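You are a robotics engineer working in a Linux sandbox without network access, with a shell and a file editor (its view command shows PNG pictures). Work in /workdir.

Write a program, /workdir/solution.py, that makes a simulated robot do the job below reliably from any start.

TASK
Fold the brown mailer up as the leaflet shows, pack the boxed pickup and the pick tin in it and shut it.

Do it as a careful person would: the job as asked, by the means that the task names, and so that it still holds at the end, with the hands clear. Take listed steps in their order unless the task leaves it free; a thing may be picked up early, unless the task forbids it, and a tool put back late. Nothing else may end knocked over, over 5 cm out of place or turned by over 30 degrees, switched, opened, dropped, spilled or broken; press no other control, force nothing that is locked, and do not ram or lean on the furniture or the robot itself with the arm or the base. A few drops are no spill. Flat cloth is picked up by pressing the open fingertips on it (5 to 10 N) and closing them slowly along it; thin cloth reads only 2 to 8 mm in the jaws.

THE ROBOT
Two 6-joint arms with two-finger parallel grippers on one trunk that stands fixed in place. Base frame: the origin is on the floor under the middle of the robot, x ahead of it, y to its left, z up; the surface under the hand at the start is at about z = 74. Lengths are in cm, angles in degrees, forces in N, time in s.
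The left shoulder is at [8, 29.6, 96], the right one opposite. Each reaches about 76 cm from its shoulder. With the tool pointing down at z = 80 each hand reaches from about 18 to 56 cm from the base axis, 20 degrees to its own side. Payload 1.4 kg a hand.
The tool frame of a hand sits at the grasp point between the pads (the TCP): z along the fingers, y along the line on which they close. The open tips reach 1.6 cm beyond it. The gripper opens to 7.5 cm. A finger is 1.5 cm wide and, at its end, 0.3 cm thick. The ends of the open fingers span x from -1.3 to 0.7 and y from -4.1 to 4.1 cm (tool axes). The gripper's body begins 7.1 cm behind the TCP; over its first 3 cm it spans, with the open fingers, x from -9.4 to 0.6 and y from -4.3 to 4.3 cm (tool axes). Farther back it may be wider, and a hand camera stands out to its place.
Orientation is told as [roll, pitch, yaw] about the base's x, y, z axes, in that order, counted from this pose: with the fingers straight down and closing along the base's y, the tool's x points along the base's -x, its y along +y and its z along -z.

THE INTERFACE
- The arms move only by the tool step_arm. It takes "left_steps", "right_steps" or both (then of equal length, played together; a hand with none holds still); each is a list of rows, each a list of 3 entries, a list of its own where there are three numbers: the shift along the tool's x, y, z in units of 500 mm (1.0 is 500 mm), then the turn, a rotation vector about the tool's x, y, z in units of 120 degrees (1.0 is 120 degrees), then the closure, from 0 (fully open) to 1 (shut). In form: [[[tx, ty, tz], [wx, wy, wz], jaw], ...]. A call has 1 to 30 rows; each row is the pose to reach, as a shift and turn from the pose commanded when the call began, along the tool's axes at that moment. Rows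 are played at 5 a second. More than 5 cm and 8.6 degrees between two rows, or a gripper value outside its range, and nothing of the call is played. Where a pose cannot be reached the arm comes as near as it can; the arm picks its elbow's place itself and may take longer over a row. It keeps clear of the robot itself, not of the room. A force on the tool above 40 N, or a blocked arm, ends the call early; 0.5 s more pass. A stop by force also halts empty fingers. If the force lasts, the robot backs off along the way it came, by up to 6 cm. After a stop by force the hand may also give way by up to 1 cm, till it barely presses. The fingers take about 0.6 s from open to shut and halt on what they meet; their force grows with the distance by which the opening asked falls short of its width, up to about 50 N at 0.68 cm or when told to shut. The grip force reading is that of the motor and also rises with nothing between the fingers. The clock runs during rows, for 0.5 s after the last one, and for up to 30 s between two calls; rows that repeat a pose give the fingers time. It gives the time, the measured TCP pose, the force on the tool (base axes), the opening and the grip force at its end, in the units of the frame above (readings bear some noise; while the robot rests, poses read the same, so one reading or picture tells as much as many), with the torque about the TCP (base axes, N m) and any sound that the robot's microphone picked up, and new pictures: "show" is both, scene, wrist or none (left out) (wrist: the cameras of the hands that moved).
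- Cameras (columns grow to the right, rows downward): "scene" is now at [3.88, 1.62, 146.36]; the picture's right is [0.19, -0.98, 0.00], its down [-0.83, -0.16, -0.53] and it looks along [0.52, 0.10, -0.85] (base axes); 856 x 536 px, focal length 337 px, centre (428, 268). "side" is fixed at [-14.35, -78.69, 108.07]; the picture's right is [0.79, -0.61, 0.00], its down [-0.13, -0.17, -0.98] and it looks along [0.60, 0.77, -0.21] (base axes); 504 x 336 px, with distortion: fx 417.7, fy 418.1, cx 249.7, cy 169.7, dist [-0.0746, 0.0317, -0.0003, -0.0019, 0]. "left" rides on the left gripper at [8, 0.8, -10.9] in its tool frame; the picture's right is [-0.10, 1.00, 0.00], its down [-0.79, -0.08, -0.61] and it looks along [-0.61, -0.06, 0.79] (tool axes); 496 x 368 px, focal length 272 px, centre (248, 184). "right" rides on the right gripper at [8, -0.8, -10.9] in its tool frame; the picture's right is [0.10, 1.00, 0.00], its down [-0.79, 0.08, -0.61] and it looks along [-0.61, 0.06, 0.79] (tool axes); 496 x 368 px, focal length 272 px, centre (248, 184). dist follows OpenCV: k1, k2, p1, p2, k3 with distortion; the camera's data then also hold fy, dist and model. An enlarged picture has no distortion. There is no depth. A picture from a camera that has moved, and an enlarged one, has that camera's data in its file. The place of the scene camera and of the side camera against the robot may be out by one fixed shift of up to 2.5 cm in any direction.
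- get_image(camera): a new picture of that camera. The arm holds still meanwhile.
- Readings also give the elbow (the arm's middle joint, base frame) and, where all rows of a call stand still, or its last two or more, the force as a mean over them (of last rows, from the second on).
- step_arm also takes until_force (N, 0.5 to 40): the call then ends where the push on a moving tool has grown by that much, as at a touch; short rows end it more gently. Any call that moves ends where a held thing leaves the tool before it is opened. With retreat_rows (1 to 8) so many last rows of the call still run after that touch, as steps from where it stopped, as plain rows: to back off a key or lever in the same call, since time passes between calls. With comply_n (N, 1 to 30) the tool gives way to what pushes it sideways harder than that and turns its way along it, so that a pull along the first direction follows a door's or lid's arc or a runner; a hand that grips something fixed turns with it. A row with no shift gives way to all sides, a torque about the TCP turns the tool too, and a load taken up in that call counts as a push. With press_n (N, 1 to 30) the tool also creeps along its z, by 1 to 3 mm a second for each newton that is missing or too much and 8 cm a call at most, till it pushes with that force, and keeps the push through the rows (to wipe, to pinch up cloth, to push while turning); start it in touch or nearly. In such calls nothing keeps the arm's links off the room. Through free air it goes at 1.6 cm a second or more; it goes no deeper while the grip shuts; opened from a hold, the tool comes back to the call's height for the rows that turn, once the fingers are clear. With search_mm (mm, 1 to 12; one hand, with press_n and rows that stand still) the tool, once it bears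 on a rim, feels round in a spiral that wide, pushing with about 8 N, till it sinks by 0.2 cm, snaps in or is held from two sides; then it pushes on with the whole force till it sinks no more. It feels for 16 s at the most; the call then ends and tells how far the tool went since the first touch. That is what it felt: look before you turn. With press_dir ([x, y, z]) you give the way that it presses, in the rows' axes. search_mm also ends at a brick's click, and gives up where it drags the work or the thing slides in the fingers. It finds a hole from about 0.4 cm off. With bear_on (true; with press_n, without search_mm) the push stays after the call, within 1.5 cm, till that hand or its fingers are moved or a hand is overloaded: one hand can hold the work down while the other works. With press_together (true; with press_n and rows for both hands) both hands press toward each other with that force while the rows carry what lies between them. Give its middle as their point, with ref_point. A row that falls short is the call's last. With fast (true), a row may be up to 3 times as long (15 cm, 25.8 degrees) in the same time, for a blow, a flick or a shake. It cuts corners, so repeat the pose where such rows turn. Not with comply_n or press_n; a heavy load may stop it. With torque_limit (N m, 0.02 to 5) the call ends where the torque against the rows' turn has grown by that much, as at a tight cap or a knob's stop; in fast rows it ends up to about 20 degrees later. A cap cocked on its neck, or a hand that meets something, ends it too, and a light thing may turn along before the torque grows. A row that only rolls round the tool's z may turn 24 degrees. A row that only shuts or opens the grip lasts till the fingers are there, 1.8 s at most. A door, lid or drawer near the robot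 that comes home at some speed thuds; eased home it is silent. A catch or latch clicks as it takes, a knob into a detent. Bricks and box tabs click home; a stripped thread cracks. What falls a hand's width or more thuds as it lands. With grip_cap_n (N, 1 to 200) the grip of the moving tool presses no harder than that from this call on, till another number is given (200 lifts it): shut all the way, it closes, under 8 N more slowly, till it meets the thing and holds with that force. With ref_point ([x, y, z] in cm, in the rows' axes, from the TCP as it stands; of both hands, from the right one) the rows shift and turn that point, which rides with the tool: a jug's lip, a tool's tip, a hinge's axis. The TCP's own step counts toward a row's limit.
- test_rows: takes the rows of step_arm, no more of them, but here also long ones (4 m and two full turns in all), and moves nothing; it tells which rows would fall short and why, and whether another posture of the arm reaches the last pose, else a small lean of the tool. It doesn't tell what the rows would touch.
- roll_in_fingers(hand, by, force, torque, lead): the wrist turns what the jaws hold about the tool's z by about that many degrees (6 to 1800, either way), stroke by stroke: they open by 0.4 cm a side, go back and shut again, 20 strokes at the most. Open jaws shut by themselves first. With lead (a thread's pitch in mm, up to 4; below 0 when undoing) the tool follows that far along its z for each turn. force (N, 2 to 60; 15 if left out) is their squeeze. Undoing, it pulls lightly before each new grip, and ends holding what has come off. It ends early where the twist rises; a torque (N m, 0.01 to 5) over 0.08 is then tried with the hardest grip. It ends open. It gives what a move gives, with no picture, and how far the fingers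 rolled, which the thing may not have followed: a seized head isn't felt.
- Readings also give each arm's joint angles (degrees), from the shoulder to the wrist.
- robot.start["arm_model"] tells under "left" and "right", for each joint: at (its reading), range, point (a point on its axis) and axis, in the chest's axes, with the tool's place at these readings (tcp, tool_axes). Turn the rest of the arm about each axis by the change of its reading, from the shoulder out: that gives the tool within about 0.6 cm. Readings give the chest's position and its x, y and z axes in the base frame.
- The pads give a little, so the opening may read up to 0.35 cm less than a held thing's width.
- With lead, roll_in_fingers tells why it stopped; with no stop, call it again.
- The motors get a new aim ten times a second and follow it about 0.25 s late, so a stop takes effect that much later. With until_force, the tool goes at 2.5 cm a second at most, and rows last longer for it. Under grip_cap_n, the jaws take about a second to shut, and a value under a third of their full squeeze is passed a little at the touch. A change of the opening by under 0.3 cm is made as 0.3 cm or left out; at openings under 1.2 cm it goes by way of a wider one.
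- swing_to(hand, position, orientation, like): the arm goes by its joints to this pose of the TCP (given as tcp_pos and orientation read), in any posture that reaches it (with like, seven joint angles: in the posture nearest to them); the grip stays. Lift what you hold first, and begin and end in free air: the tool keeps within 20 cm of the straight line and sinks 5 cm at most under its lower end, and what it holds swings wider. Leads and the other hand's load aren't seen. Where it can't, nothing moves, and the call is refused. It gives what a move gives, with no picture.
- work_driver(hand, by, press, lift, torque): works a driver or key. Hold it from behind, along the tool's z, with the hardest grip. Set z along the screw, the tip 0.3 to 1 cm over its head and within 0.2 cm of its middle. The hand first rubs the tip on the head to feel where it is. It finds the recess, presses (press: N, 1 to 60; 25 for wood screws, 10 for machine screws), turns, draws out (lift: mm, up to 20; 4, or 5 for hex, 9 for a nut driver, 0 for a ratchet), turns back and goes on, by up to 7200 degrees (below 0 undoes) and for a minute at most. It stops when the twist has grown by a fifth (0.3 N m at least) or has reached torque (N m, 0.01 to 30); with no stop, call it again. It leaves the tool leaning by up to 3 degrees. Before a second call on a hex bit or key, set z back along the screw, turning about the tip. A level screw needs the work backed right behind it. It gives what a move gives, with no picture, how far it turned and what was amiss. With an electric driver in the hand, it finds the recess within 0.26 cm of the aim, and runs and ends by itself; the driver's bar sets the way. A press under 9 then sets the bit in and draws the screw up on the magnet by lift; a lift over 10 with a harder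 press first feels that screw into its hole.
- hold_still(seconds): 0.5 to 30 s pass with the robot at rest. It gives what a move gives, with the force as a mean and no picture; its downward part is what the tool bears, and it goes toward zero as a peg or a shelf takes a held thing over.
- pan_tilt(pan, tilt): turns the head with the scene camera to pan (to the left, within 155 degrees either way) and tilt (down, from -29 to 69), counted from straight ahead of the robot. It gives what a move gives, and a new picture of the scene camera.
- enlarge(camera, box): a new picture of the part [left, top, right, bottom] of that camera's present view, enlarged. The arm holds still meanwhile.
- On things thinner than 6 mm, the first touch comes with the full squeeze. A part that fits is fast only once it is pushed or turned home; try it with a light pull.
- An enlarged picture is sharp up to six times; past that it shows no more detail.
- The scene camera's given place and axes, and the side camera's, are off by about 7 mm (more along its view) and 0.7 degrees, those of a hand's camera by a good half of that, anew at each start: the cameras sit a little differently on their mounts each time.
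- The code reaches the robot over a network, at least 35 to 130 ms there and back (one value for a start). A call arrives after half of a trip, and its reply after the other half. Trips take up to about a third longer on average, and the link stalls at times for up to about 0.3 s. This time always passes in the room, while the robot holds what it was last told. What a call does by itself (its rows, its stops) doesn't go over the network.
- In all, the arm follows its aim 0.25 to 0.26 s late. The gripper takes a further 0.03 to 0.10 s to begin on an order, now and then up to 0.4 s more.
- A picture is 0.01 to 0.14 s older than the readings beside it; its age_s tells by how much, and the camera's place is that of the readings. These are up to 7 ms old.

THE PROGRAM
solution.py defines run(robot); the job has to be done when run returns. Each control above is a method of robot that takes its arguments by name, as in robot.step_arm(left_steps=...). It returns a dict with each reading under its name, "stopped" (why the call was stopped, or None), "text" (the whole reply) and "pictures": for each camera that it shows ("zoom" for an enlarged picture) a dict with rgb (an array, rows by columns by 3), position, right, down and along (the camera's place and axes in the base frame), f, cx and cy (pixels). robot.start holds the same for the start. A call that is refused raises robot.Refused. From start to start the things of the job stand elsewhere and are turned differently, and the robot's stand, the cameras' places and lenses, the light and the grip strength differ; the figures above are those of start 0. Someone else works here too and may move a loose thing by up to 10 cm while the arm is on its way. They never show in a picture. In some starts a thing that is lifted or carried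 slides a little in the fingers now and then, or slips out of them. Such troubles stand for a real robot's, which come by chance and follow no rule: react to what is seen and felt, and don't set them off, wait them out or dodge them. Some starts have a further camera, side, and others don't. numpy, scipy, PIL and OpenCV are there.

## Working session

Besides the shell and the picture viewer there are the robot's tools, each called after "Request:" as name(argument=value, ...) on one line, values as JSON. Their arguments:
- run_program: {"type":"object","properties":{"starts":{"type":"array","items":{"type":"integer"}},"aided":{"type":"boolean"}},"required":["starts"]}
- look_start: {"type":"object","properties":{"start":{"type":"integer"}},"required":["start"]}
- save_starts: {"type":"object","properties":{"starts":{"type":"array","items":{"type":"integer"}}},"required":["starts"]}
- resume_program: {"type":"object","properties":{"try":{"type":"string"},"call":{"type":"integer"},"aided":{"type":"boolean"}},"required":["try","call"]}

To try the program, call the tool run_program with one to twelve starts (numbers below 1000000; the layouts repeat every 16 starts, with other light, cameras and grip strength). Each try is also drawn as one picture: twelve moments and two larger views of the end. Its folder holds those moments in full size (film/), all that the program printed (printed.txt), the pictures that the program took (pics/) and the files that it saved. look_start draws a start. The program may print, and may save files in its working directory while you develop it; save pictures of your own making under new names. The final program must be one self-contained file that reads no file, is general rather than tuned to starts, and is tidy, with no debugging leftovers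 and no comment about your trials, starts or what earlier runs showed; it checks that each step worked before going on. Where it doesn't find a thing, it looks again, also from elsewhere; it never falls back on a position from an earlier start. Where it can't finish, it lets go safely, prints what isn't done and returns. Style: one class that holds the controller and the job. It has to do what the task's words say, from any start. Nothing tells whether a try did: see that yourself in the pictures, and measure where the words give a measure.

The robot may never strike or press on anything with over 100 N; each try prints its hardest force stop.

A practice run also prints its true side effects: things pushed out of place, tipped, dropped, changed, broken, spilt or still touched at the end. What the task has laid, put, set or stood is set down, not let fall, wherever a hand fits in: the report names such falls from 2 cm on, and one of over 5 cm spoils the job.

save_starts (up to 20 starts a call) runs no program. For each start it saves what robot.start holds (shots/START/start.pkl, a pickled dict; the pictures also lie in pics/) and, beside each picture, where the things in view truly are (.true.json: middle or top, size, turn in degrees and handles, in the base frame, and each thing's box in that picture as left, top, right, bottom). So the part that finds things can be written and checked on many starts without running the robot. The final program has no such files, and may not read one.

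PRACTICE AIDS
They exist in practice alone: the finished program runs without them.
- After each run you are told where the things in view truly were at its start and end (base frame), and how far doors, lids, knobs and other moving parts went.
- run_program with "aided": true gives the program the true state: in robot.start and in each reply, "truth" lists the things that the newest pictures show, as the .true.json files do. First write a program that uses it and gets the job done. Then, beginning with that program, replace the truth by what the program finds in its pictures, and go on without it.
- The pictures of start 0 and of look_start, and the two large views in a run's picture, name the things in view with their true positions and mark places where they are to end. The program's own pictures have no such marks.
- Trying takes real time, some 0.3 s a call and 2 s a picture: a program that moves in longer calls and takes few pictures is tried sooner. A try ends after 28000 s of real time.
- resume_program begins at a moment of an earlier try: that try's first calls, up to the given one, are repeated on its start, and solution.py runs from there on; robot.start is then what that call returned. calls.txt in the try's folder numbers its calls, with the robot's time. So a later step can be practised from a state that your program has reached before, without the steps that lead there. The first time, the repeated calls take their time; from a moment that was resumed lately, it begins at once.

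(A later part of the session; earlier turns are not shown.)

View /tmp/m0.png

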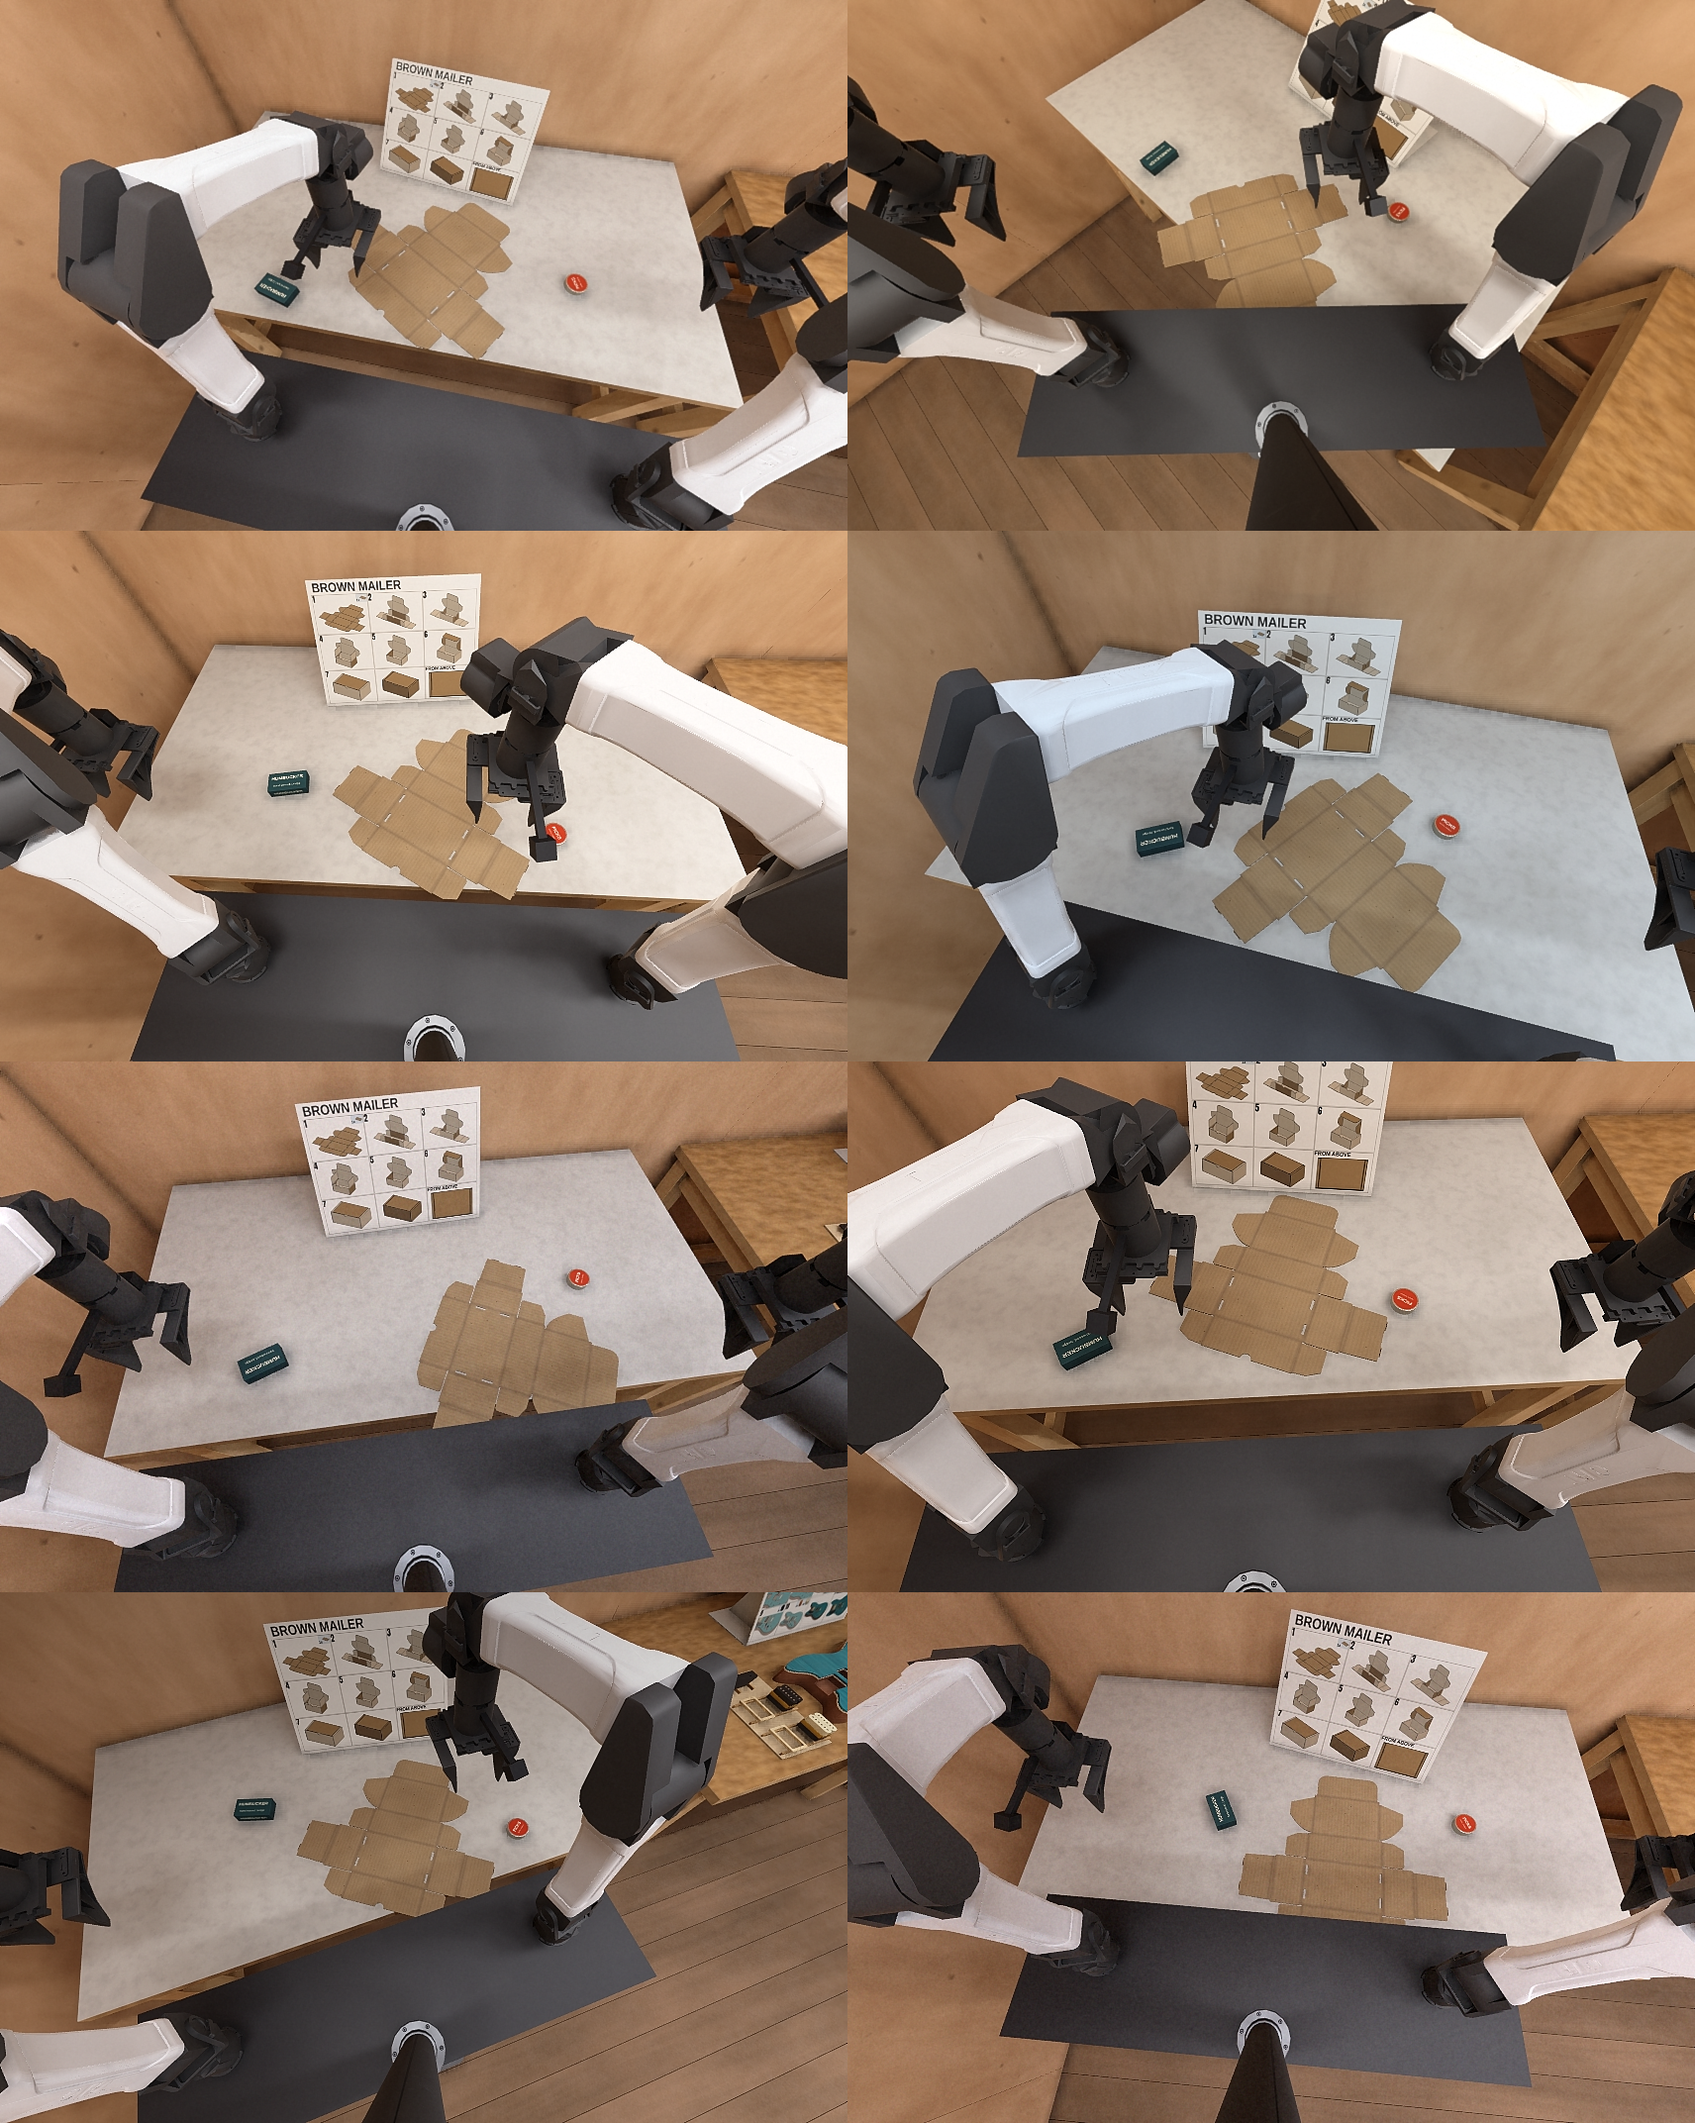

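View /tmp/m1.png

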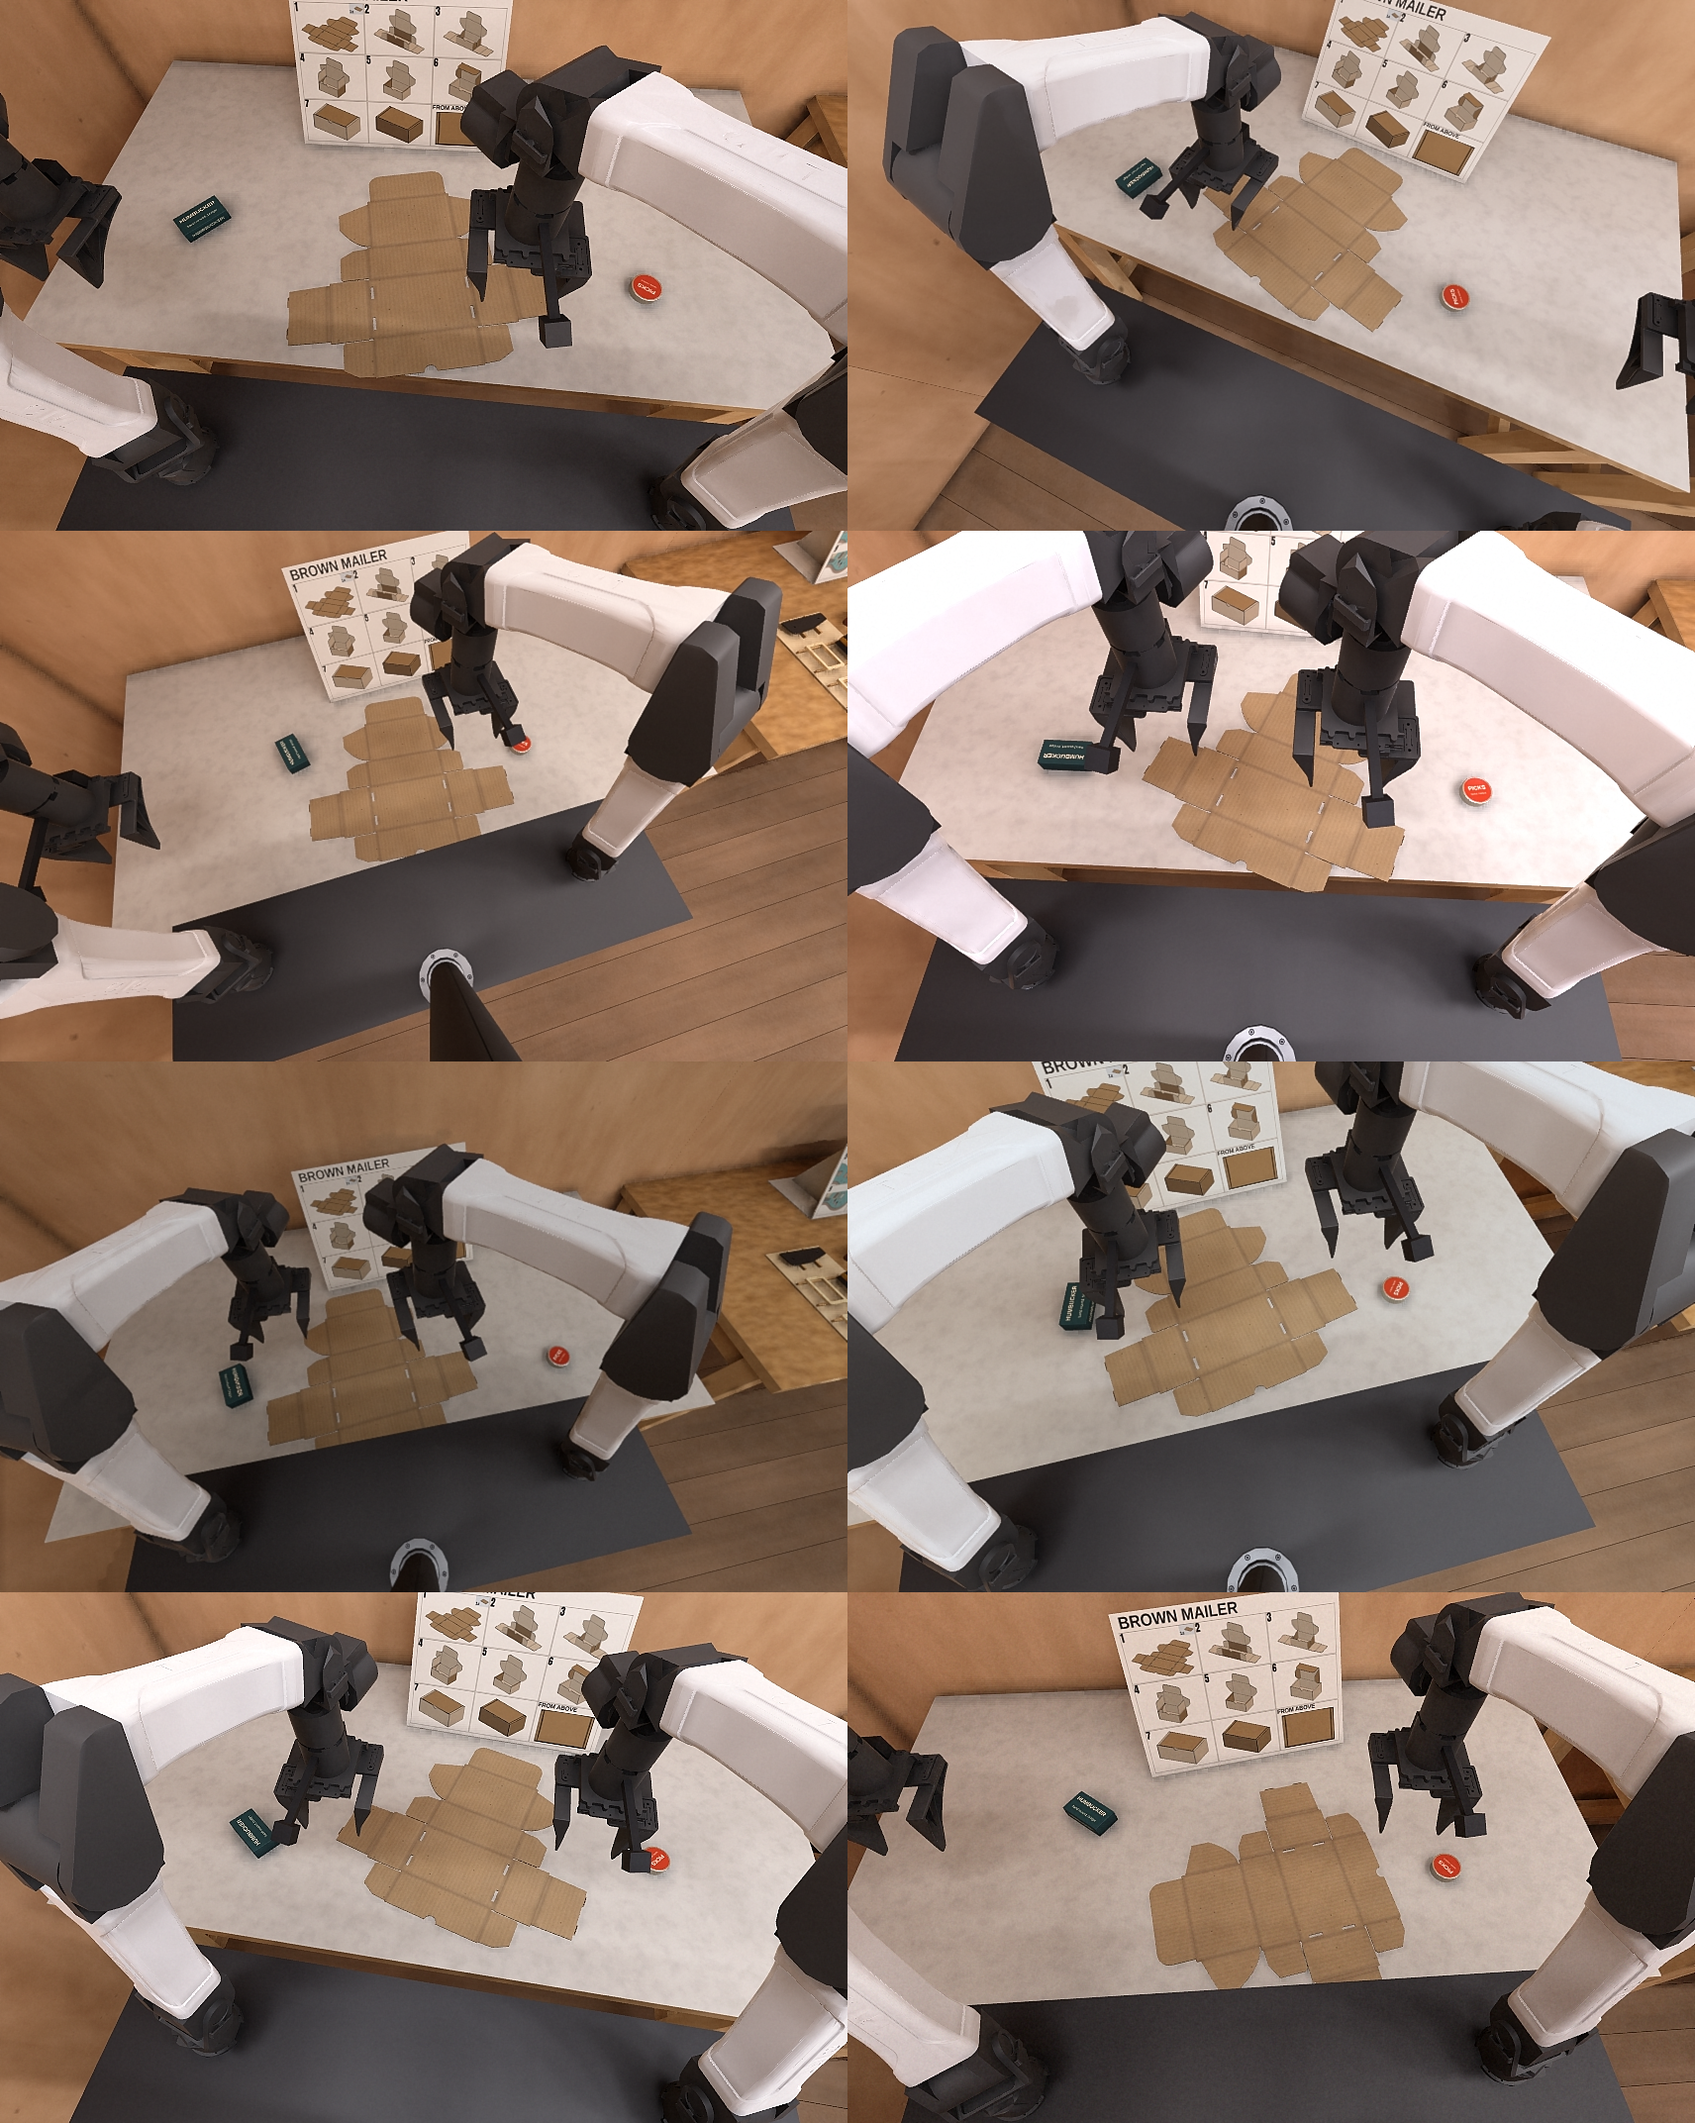

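```bash
cd /workdir; python3 - <<'E'
import json,pickle,glob
for s in range(16):
    T={}
    for f in glob.glob(f'shots/{s}/pics/*.true.json'):
        for t in json.load(open(f))['things']: T[t['name']]=t
    d=pickle.load(open(f'shots/{s}/start.pkl','rb'))
    print(s,[ (n,T[n]['centre'],T[n]['size'],T[n]['yaw']) for n in ['brown mailer','boxed pickup','pick tin'] if n in T])
    print('    ',d['left_tcp_pos'],d['right_tcp_pos'],d['chest position'],d['head pan, tilt'],d['pictures']['scene']['position'],d['pictures']['scene']['f'],list(d['pictures']), d['pictures']['left']['f'],d['pictures']['left']['rgb'].shape,d['pictures']['scene']['rgb'].shape)
    print('    ',[n for n in T if n not in ['brown mailer','boxed pickup','pick tin'] and not n.startswith('brown mailer')])
E
cat > solution.py <<'E'
import numpy as np
def run(robot):
    r=robot.enlarge(camera='scene',box=[290,90,500,220])
    print(r['text'])
    print({k:v for k,v in r['pictures']['zoom'].items() if k!='rgb'}, r['pictures']['zoom']['rgb'].shape)
    r=robot.enlarge(camera='scene',box=[300,20,500,180])
    for b in ([305,45,375,100],[365,45,435,100],[420,40,490,95],[310,85,380,135],[365,85,435,135],[425,80,495,130],[320,125,390,175],[370,120,440,170],[425,115,495,165]):
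        robot.enlarge(camera='scene',box=b)
    robot.enlarge(camera='scene',box=[400,180,650,380])
    print([a for a in dir(robot) if not a.startswith('_')])
E
```

```text
0 [('brown mailer', [43.5, 11.0, 74.1], [18.6, 11.3, 0.3], -123.0), ('boxed pickup', [33.7, 43.6, 75.3], [9.0, 5.0, 2.7], 75.0), ('pick tin', [49.4, -27.7, 74.8], [5.4, 5.4, 1.7], 23.0)]
     [32.0, 23.27, 95.19] [37.04, -45.94, 94.99] [-0.01, 0.02, 96.01] [10.9, 58.1] [  3.88   1.62 146.36] 337.4 ['scene', 'right', 'left', 'side'] 271.6 (368, 496, 3) (536, 856, 3)
     []
1 [('brown mailer', [40.9, 5.4, 74.1], [18.6, 11.3, 0.3], 106.0), ('boxed pickup', [60.8, 30.8, 75.3], [9.0, 5.0, 2.7], 137.0), ('pick tin', [42.8, -31.2, 74.8], [5.4, 5.4, 1.7], 137.0)]
     [24.75, 47.26, 101.43] [31.74, -10.83, 98.96] [-0.0, -0.01, 96.0] [-1.2, 68.8] [ 2.1900e+00 -1.4000e-01  1.4493e+02] 325.5 ['scene', 'right', 'left', 'side'] 271.6 (368, 496, 3) (536, 856, 3)
     []
2 [('brown mailer', [35.8, 3.0, 74.1], [18.6, 11.3, 0.3], -119.0), ('boxed pickup', [45.0, 36.7, 75.3], [9.0, 5.0, 2.7], -80.0), ('pick tin', [34.5, -25.9, 74.8], [5.4, 5.4, 1.7], -159.0)]
     [30.4, 55.49, 95.28] [25.66, -9.49, 101.47] [0.01, -0.0, 95.99] [3.0, 61.0] [  3.54   0.42 145.93] 346.7 ['scene', 'right', 'left', 'side'] 271.6 (368, 496, 3) (536, 856, 3)
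     []
3 [('brown mailer', [41.4, -0.9, 74.1], [18.6, 11.3, 0.3], 144.0), ('boxed pickup', [34.7, 31.3, 75.3], [9.0, 5.0, 2.7], 119.0), ('pick tin', [52.1, -25.8, 74.8], [5.4, 5.4, 1.7], -124.0)]
     [31.15, 11.98, 95.33] [26.33, -46.07, 97.82] [0.0, -0.0, 96.02] [14.3, 56.2] [  4.07   2.2  146.66] 394.2 ['scene', 'right', 'left', 'side'] 271.6 (368, 496, 3) (536, 856, 3)
     []
4 [('brown mailer', [35.8, -19.8, 74.1], [18.6, 11.3, 0.3], 153.0), ('boxed pickup', [36.8, 29.0, 75.3], [9.0, 5.0, 2.7], 112.0), ('pick tin', [49.5, -46.8, 74.8], [5.4, 5.4, 1.7], -29.0)]
     [30.57, 37.62, 94.99] [18.64, -52.58, 100.43] [0.0, 0.02, 96.0] [-7.7, 62.4] [  3.25  -1.06 145.74] 356.4 ['scene', 'right', 'left', 'side'] 271.6 (368, 496, 3) (536, 856, 3)
     []
5 [('brown mailer', [45.9, -4.2, 74.1], [18.6, 11.3, 0.3], -112.0), ('boxed pickup', [37.8, 30.5, 75.3], [9.0, 5.0, 2.7], 118.0), ('pick tin', [44.9, -31.8, 74.8], [5.4, 5.4, 1.7], 54.0)]
     [31.19, 12.25, 99.4] [25.19, -47.81, 95.3] [-0.01, -0.01, 96.0] [-2.4, 61.5] [  3.47  -0.34 145.87] 434.5 ['scene', 'right', 'left', 'side'] 271.6 (368, 496, 3) (536, 856, 3)
     []
6 [('brown mailer', [34.3, -7.1, 74.1], [18.6, 11.3, 0.3], -124.0), ('boxed pickup', [59.0, 22.6, 75.3], [9.0, 5.0, 2.7], -107.0), ('pick tin', [31.5, -38.5, 74.8], [5.4, 5.4, 1.7], -53.0)]
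     [28.89, 42.1, 98.27] [31.87, -23.37, 100.93] [-0.0, -0.01, 96.0] [-19.5, 66.4] [  2.2   -2.4  145.21] 329.2 ['scene', 'right', 'left', 'side'] 271.6 (368, 496, 3) (536, 856, 3)
     []
7 [('brown mailer', [26.5, -15.5, 74.1], [18.6, 11.3, 0.3], -92.0), ('boxed pickup', [43.0, 15.1, 75.3], [9.0, 5.0, 2.7], 26.0), ('pick tin', [44.8, -45.2, 74.8], [5.4, 5.4, 1.7], -157.0)]
     [31.12, 36.51, 95.13] [20.99, -62.1, 95.22] [-0.02, 0.01, 95.99] [4.0, 68.8] [  2.18   0.47 144.93] 332.8 ['scene', 'right', 'left', 'side'] 271.6 (368, 496, 3) (536, 856, 3)
     []
8 [('brown mailer', [35.0, 3.6, 74.1], [18.6, 11.3, 0.3], -77.0), ('boxed pickup', [48.4, 48.4, 75.3], [9.0, 5.0, 2.7], -43.0), ('pick tin', [40.9, -35.8, 74.8], [5.4, 5.4, 1.7], 62.0)]
     [23.92, 48.43, 97.82] [25.73, -9.04, 99.78] [0.01, 0.01, 96.0] [5.8, 61.7] [  3.4    0.82 145.84] 443.8 ['scene', 'right', 'left', 'side'] 271.6 (368, 496, 3) (536, 856, 3)
     []
9 [('brown mailer', [43.8, 13.9, 74.1], [18.6, 11.3, 0.3], -109.0), ('boxed pickup', [43.9, 52.4, 75.3], [9.0, 5.0, 2.7], 163.0), ('pick tin', [44.2, -19.2, 74.8], [5.4, 5.4, 1.7], 30.0)]
     [31.44, 24.14, 95.18] [30.18, -38.93, 94.91] [-0.01, 0.01, 96.01] [23.9, 62.9] [  2.56   3.17 145.67] 392.3 ['scene', 'right', 'left', 'side'] 271.6 (368, 496, 3) (536, 856, 3)
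     []
10 [('brown mailer', [31.0, -3.4, 74.1], [18.6, 11.3, 0.3], -96.0), ('boxed pickup', [51.4, 21.4, 75.3], [9.0, 5.0, 2.7], 15.0), ('pick tin', [37.5, -33.5, 74.8], [5.4, 5.4, 1.7], -140.0)]
     [28.02, 43.86, 95.15] [29.85, -15.0, 98.41] [-0.01, 0.0, 95.99] [-15.7, 68.1] [  2.06  -1.87 145.01] 330.2 ['scene', 'right', 'left', 'side'] 271.6 (368, 496, 3) (536, 856, 3)
     []
11 [('brown mailer', [34.3, 0.5, 74.1], [18.6, 11.3, 0.3], -111.0), ('boxed pickup', [41.8, 38.5, 75.3], [9.0, 5.0, 2.7], 90.0), ('pick tin', [38.2, -36.5, 74.8], [5.4, 5.4, 1.7], -82.0)]
     [30.44, 13.61, 100.55] [25.89, -8.56, 101.96] [-0.0, -0.01, 96.0] [3.1, 65.1] [  2.83   0.41 145.38] 437.7 ['scene', 'right', 'left', 'side'] 271.6 (368, 496, 3) (536, 856, 3)
     []
12 [('brown mailer', [28.5, 4.7, 74.1], [18.6, 11.3, 0.3], -85.0), ('boxed pickup', [36.3, 35.6, 75.3], [9.0, 5.0, 2.7], -163.0), ('pick tin', [29.1, -40.1, 74.8], [5.4, 5.4, 1.7], -50.0)]
     [35.33, 17.76, 95.2] [25.84, -9.24, 101.65] [-0.0, -0.0, 96.0] [-11.2, 60.0] [  3.57  -1.61 146.08] 331.6 ['scene', 'right', 'left', 'side'] 271.6 (368, 496, 3) (536, 856, 3)
     []
13 [('brown mailer', [35.2, -3.3, 74.1], [18.6, 11.3, 0.3], -79.0), ('boxed pickup', [46.8, 24.4, 75.3], [9.0, 5.0, 2.7], -12.0), ('pick tin', [36.5, -35.6, 74.8], [5.4, 5.4, 1.7], 139.0)]
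     [32.56, 7.89, 95.19] [32.41, -22.45, 99.39] [0.0, 0.01, 96.0] [-13.4, 64.7] [  2.71  -1.74 145.43] 416.9 ['scene', 'right', 'left', 'side'] 271.6 (368, 496, 3) (536, 856, 3)
     []
14 [('brown mailer', [41.6, 1.7, 74.1], [18.6, 11.3, 0.3], -106.0), ('boxed pickup', [41.5, 41.3, 75.3], [9.0, 5.0, 2.7], 51.0), ('pick tin', [48.2, -34.8, 74.8], [5.4, 5.4, 1.7], 138.0)]
     [33.86, 20.49, 95.17] [36.2, -15.74, 95.2] [0.01, 0.0, 96.0] [9.2, 61.2] [  3.42   1.3  145.91] 439.4 ['scene', 'right', 'left', 'side'] 271.6 (368, 496, 3) (536, 856, 3)
     []
15 [('brown mailer', [36.2, -11.0, 74.1], [18.6, 11.3, 0.3], 11.0), ('boxed pickup', [54.3, 31.9, 75.3], [9.0, 5.0, 2.7], -128.0), ('pick tin', [38.4, -35.0, 74.8], [5.4, 5.4, 1.7], 35.0)]
     [36.17, 47.31, 95.14] [33.46, -20.96, 97.92] [-0.01, 0.0, 95.99] [-3.9, 60.7] [  3.59  -0.55 145.98] 443.6 ['scene', 'right', 'left', 'side'] 271.6 (368, 496, 3) (536, 856, 3)
     []
```

Request:
run_program(starts=[4], aided=true)

```text
start 4: the program ran to its end; ended at 1 s after 12 calls; force stops 0; side effects: none; picture: runs/002_start4/film.png
truly, at the start (base frame, cm): brown mailer middle [35.8, -19.8, 74.1], turned 153.0 degrees; boxed pickup middle [36.8, 29.0, 75.3], turned 112.0 degrees; brown mailer inside top [35.7, -20.1, 74.3], turned 153.0 degrees; pick tin middle [49.5, -46.8, 74.8], turned -29.0 degrees; brown mailer tuck flap middle [23.9, -43.5, 74.1], turned to -0.0 degrees (shut 90.0, open 0.0); brown mailer lid middle [27.7, -35.9, 74.1], turned to -0.0 degrees (shut 90.0, open 0.0); brown mailer right lid wing middle [18.1, -31.0, 74.1], turned to 0.0 degrees (shut 90.0, open 0.0); brown mailer left lid wing middle [37.4, -40.7, 74.1], turned to 0.0 degrees (shut 90.0, open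 0.0); brown mailer back wall middle [31.8, -27.9, 74.1], turned to -0.0 degrees (shut 90.0, open 0.0); brown mailer right back ear middle [21.5, -22.6, 74.1], turned to -0.0 degrees (shut 90.0, open 0.0); brown mailer left back ear middle [42.1, -32.9, 74.1], turned to 0.0 degrees (shut 90.0, open 0.0)
truly, at the end (base frame, cm): brown mailer middle [35.8, -19.8, 74.1], turned 153.0 degrees; boxed pickup middle [36.8, 29.0, 75.3], turned 112.0 degrees; brown mailer inside top [35.7, -20.1, 74.3], turned 153.0 degrees; pick tin middle [49.5, -46.8, 74.8], turned -29.0 degrees; brown mailer tuck flap middle [23.9, -43.5, 74.1], turned to -0.0 degrees (shut 90.0, open 0.0); brown mailer lid middle [27.7, -35.9, 74.1], turned to -0.0 degrees (shut 90.0, open 0.0); brown mailer right lid wing middle [18.1, -31.0, 74.1], turned to 0.0 degrees (shut 90.0, open 0.0); brown mailer left lid wing middle [37.4, -40.7, 74.1], turned to 0.0 degrees (shut 90.0, open 0.0); brown mailer back wall middle [31.8, -27.9, 74.1], turned to -0.0 degrees (shut 90.0, open 0.0); brown mailer right back ear middle [21.5, -22.6, 74.1], turned to -0.0 degrees (shut 90.0, open 0.0); brown mailer left back ear middle [42.1, -32.9, 74.1], turned to 0.0 degrees (shut 90.0, open 0.0)
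truly, parts that move: brown mailer tuck flap turns from 90 (shut) to 0 (open) degrees: -0 at the start, -0 to -0 on the way, -0 at the end; brown mailer lid turns from 90 (shut) to 0 (open) degrees: -0 at the start, -0 to -0 on the way, -0 at the end; brown mailer right lid wing turns from 90 (shut) to 0 (open) degrees: 0 at the start, 0 to 0 on the way, 0 at the end; brown mailer left lid wing turns from 90 (shut) to 0 (open) degrees: 0 at the start, 0 to 0 on the way, 0 at the end; brown mailer back wall turns from 90 (shut) to 0 (open) degrees: -0 at the start, -0 to -0 on the way, -0 at the end; brown mailer right back ear turns from 90 (shut) to 0 (open) degrees: -0 at the start, -0 to -0 on the way, -0 at the end; brown mailer left back ear turns from 90 (shut) to 0 (open) degrees: 0 at the start, 0 to 0 on the way, 0 at the end
4.08 times; it has an f, cx and cy of its own
{'position': array([  3.25,  -1.06, 145.74]), 'right': array([-0.1345, -0.9909,  0.    ]), 'down': array([-0.8781,  0.1192, -0.4633]), 'along': array([ 0.4591, -0.0623, -0.8862]), 'f': 1452.6, 'cx': 562.5, 'cy': 728.6, 'age_s': 0.03} (536, 856, 3)
['Refused', 'start']
```

```bash
cd /workdir; ls -R runs/002_start4; cat runs/002_start4/calls.txt; python3 -c "
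from PIL import Image
import glob
fs=sorted(glob.glob('runs/002_start4/pics/*zoom.png'))
print(fs)
W=Image.new('RGB',(3*640,3*440))
for i,f in enumerate(fs[2:11]):
    W.paste(Image.open(f).resize((640,400)),((i%3)*640,(i//3)*440))
W.save('/tmp/a.png')
"
```

```text
runs/002_start4:
calls.txt
film
film.png
pics
printed.txt
solution.py

runs/002_start4/film:
00_0s.png
01_0s.png
02_0s.png
03_0s.png
04_0s.png
05_0s.png
06_1s.png
07_1s.png
08_1s.png
09_1s.png
10_1s.png
11_1s.png

runs/002_start4/pics:
000_left.json
000_left.png
000_right.json
000_right.png
000_scene.json
000_scene.png
000_side.json
000_side.png
001_zoom.json
001_zoom.png
002_zoom.json
002_zoom.png
003_zoom.json
003_zoom.png
004_zoom.json
004_zoom.png
005_zoom.json
005_zoom.png
006_zoom.json
006_zoom.png
007_zoom.json
007_zoom.png
008_zoom.json
008_zoom.png
009_zoom.json
009_zoom.png
010_zoom.json
010_zoom.png
011_zoom.json
011_zoom.png
012_zoom.json
012_zoom.png
1 0.1 s enlarge
2 0.1 s enlarge
3 0.2 s enlarge
4 0.3 s enlarge
5 0.5 s enlarge
6 0.6 s enlarge
7 0.6 s enlarge
8 0.7 s enlarge
9 0.8 s enlarge
10 0.9 s enlarge
11 0.9 s enlarge
12 1.0 s enlarge
['runs/002_start4/pics/001_zoom.png', 'runs/002_start4/pics/002_zoom.png', 'runs/002_start4/pics/003_zoom.png', 'runs/002_start4/pics/004_zoom.png', 'runs/002_start4/pics/005_zoom.png', 'runs/002_start4/pics/006_zoom.png', 'runs/002_start4/pics/007_zoom.png', 'runs/002_start4/pics/008_zoom.png', 'runs/002_start4/pics/009_zoom.png', 'runs/002_start4/pics/010_zoom.png', 'runs/002_start4/pics/011_zoom.png', 'runs/002_start4/pics/012_zoom.png']
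```

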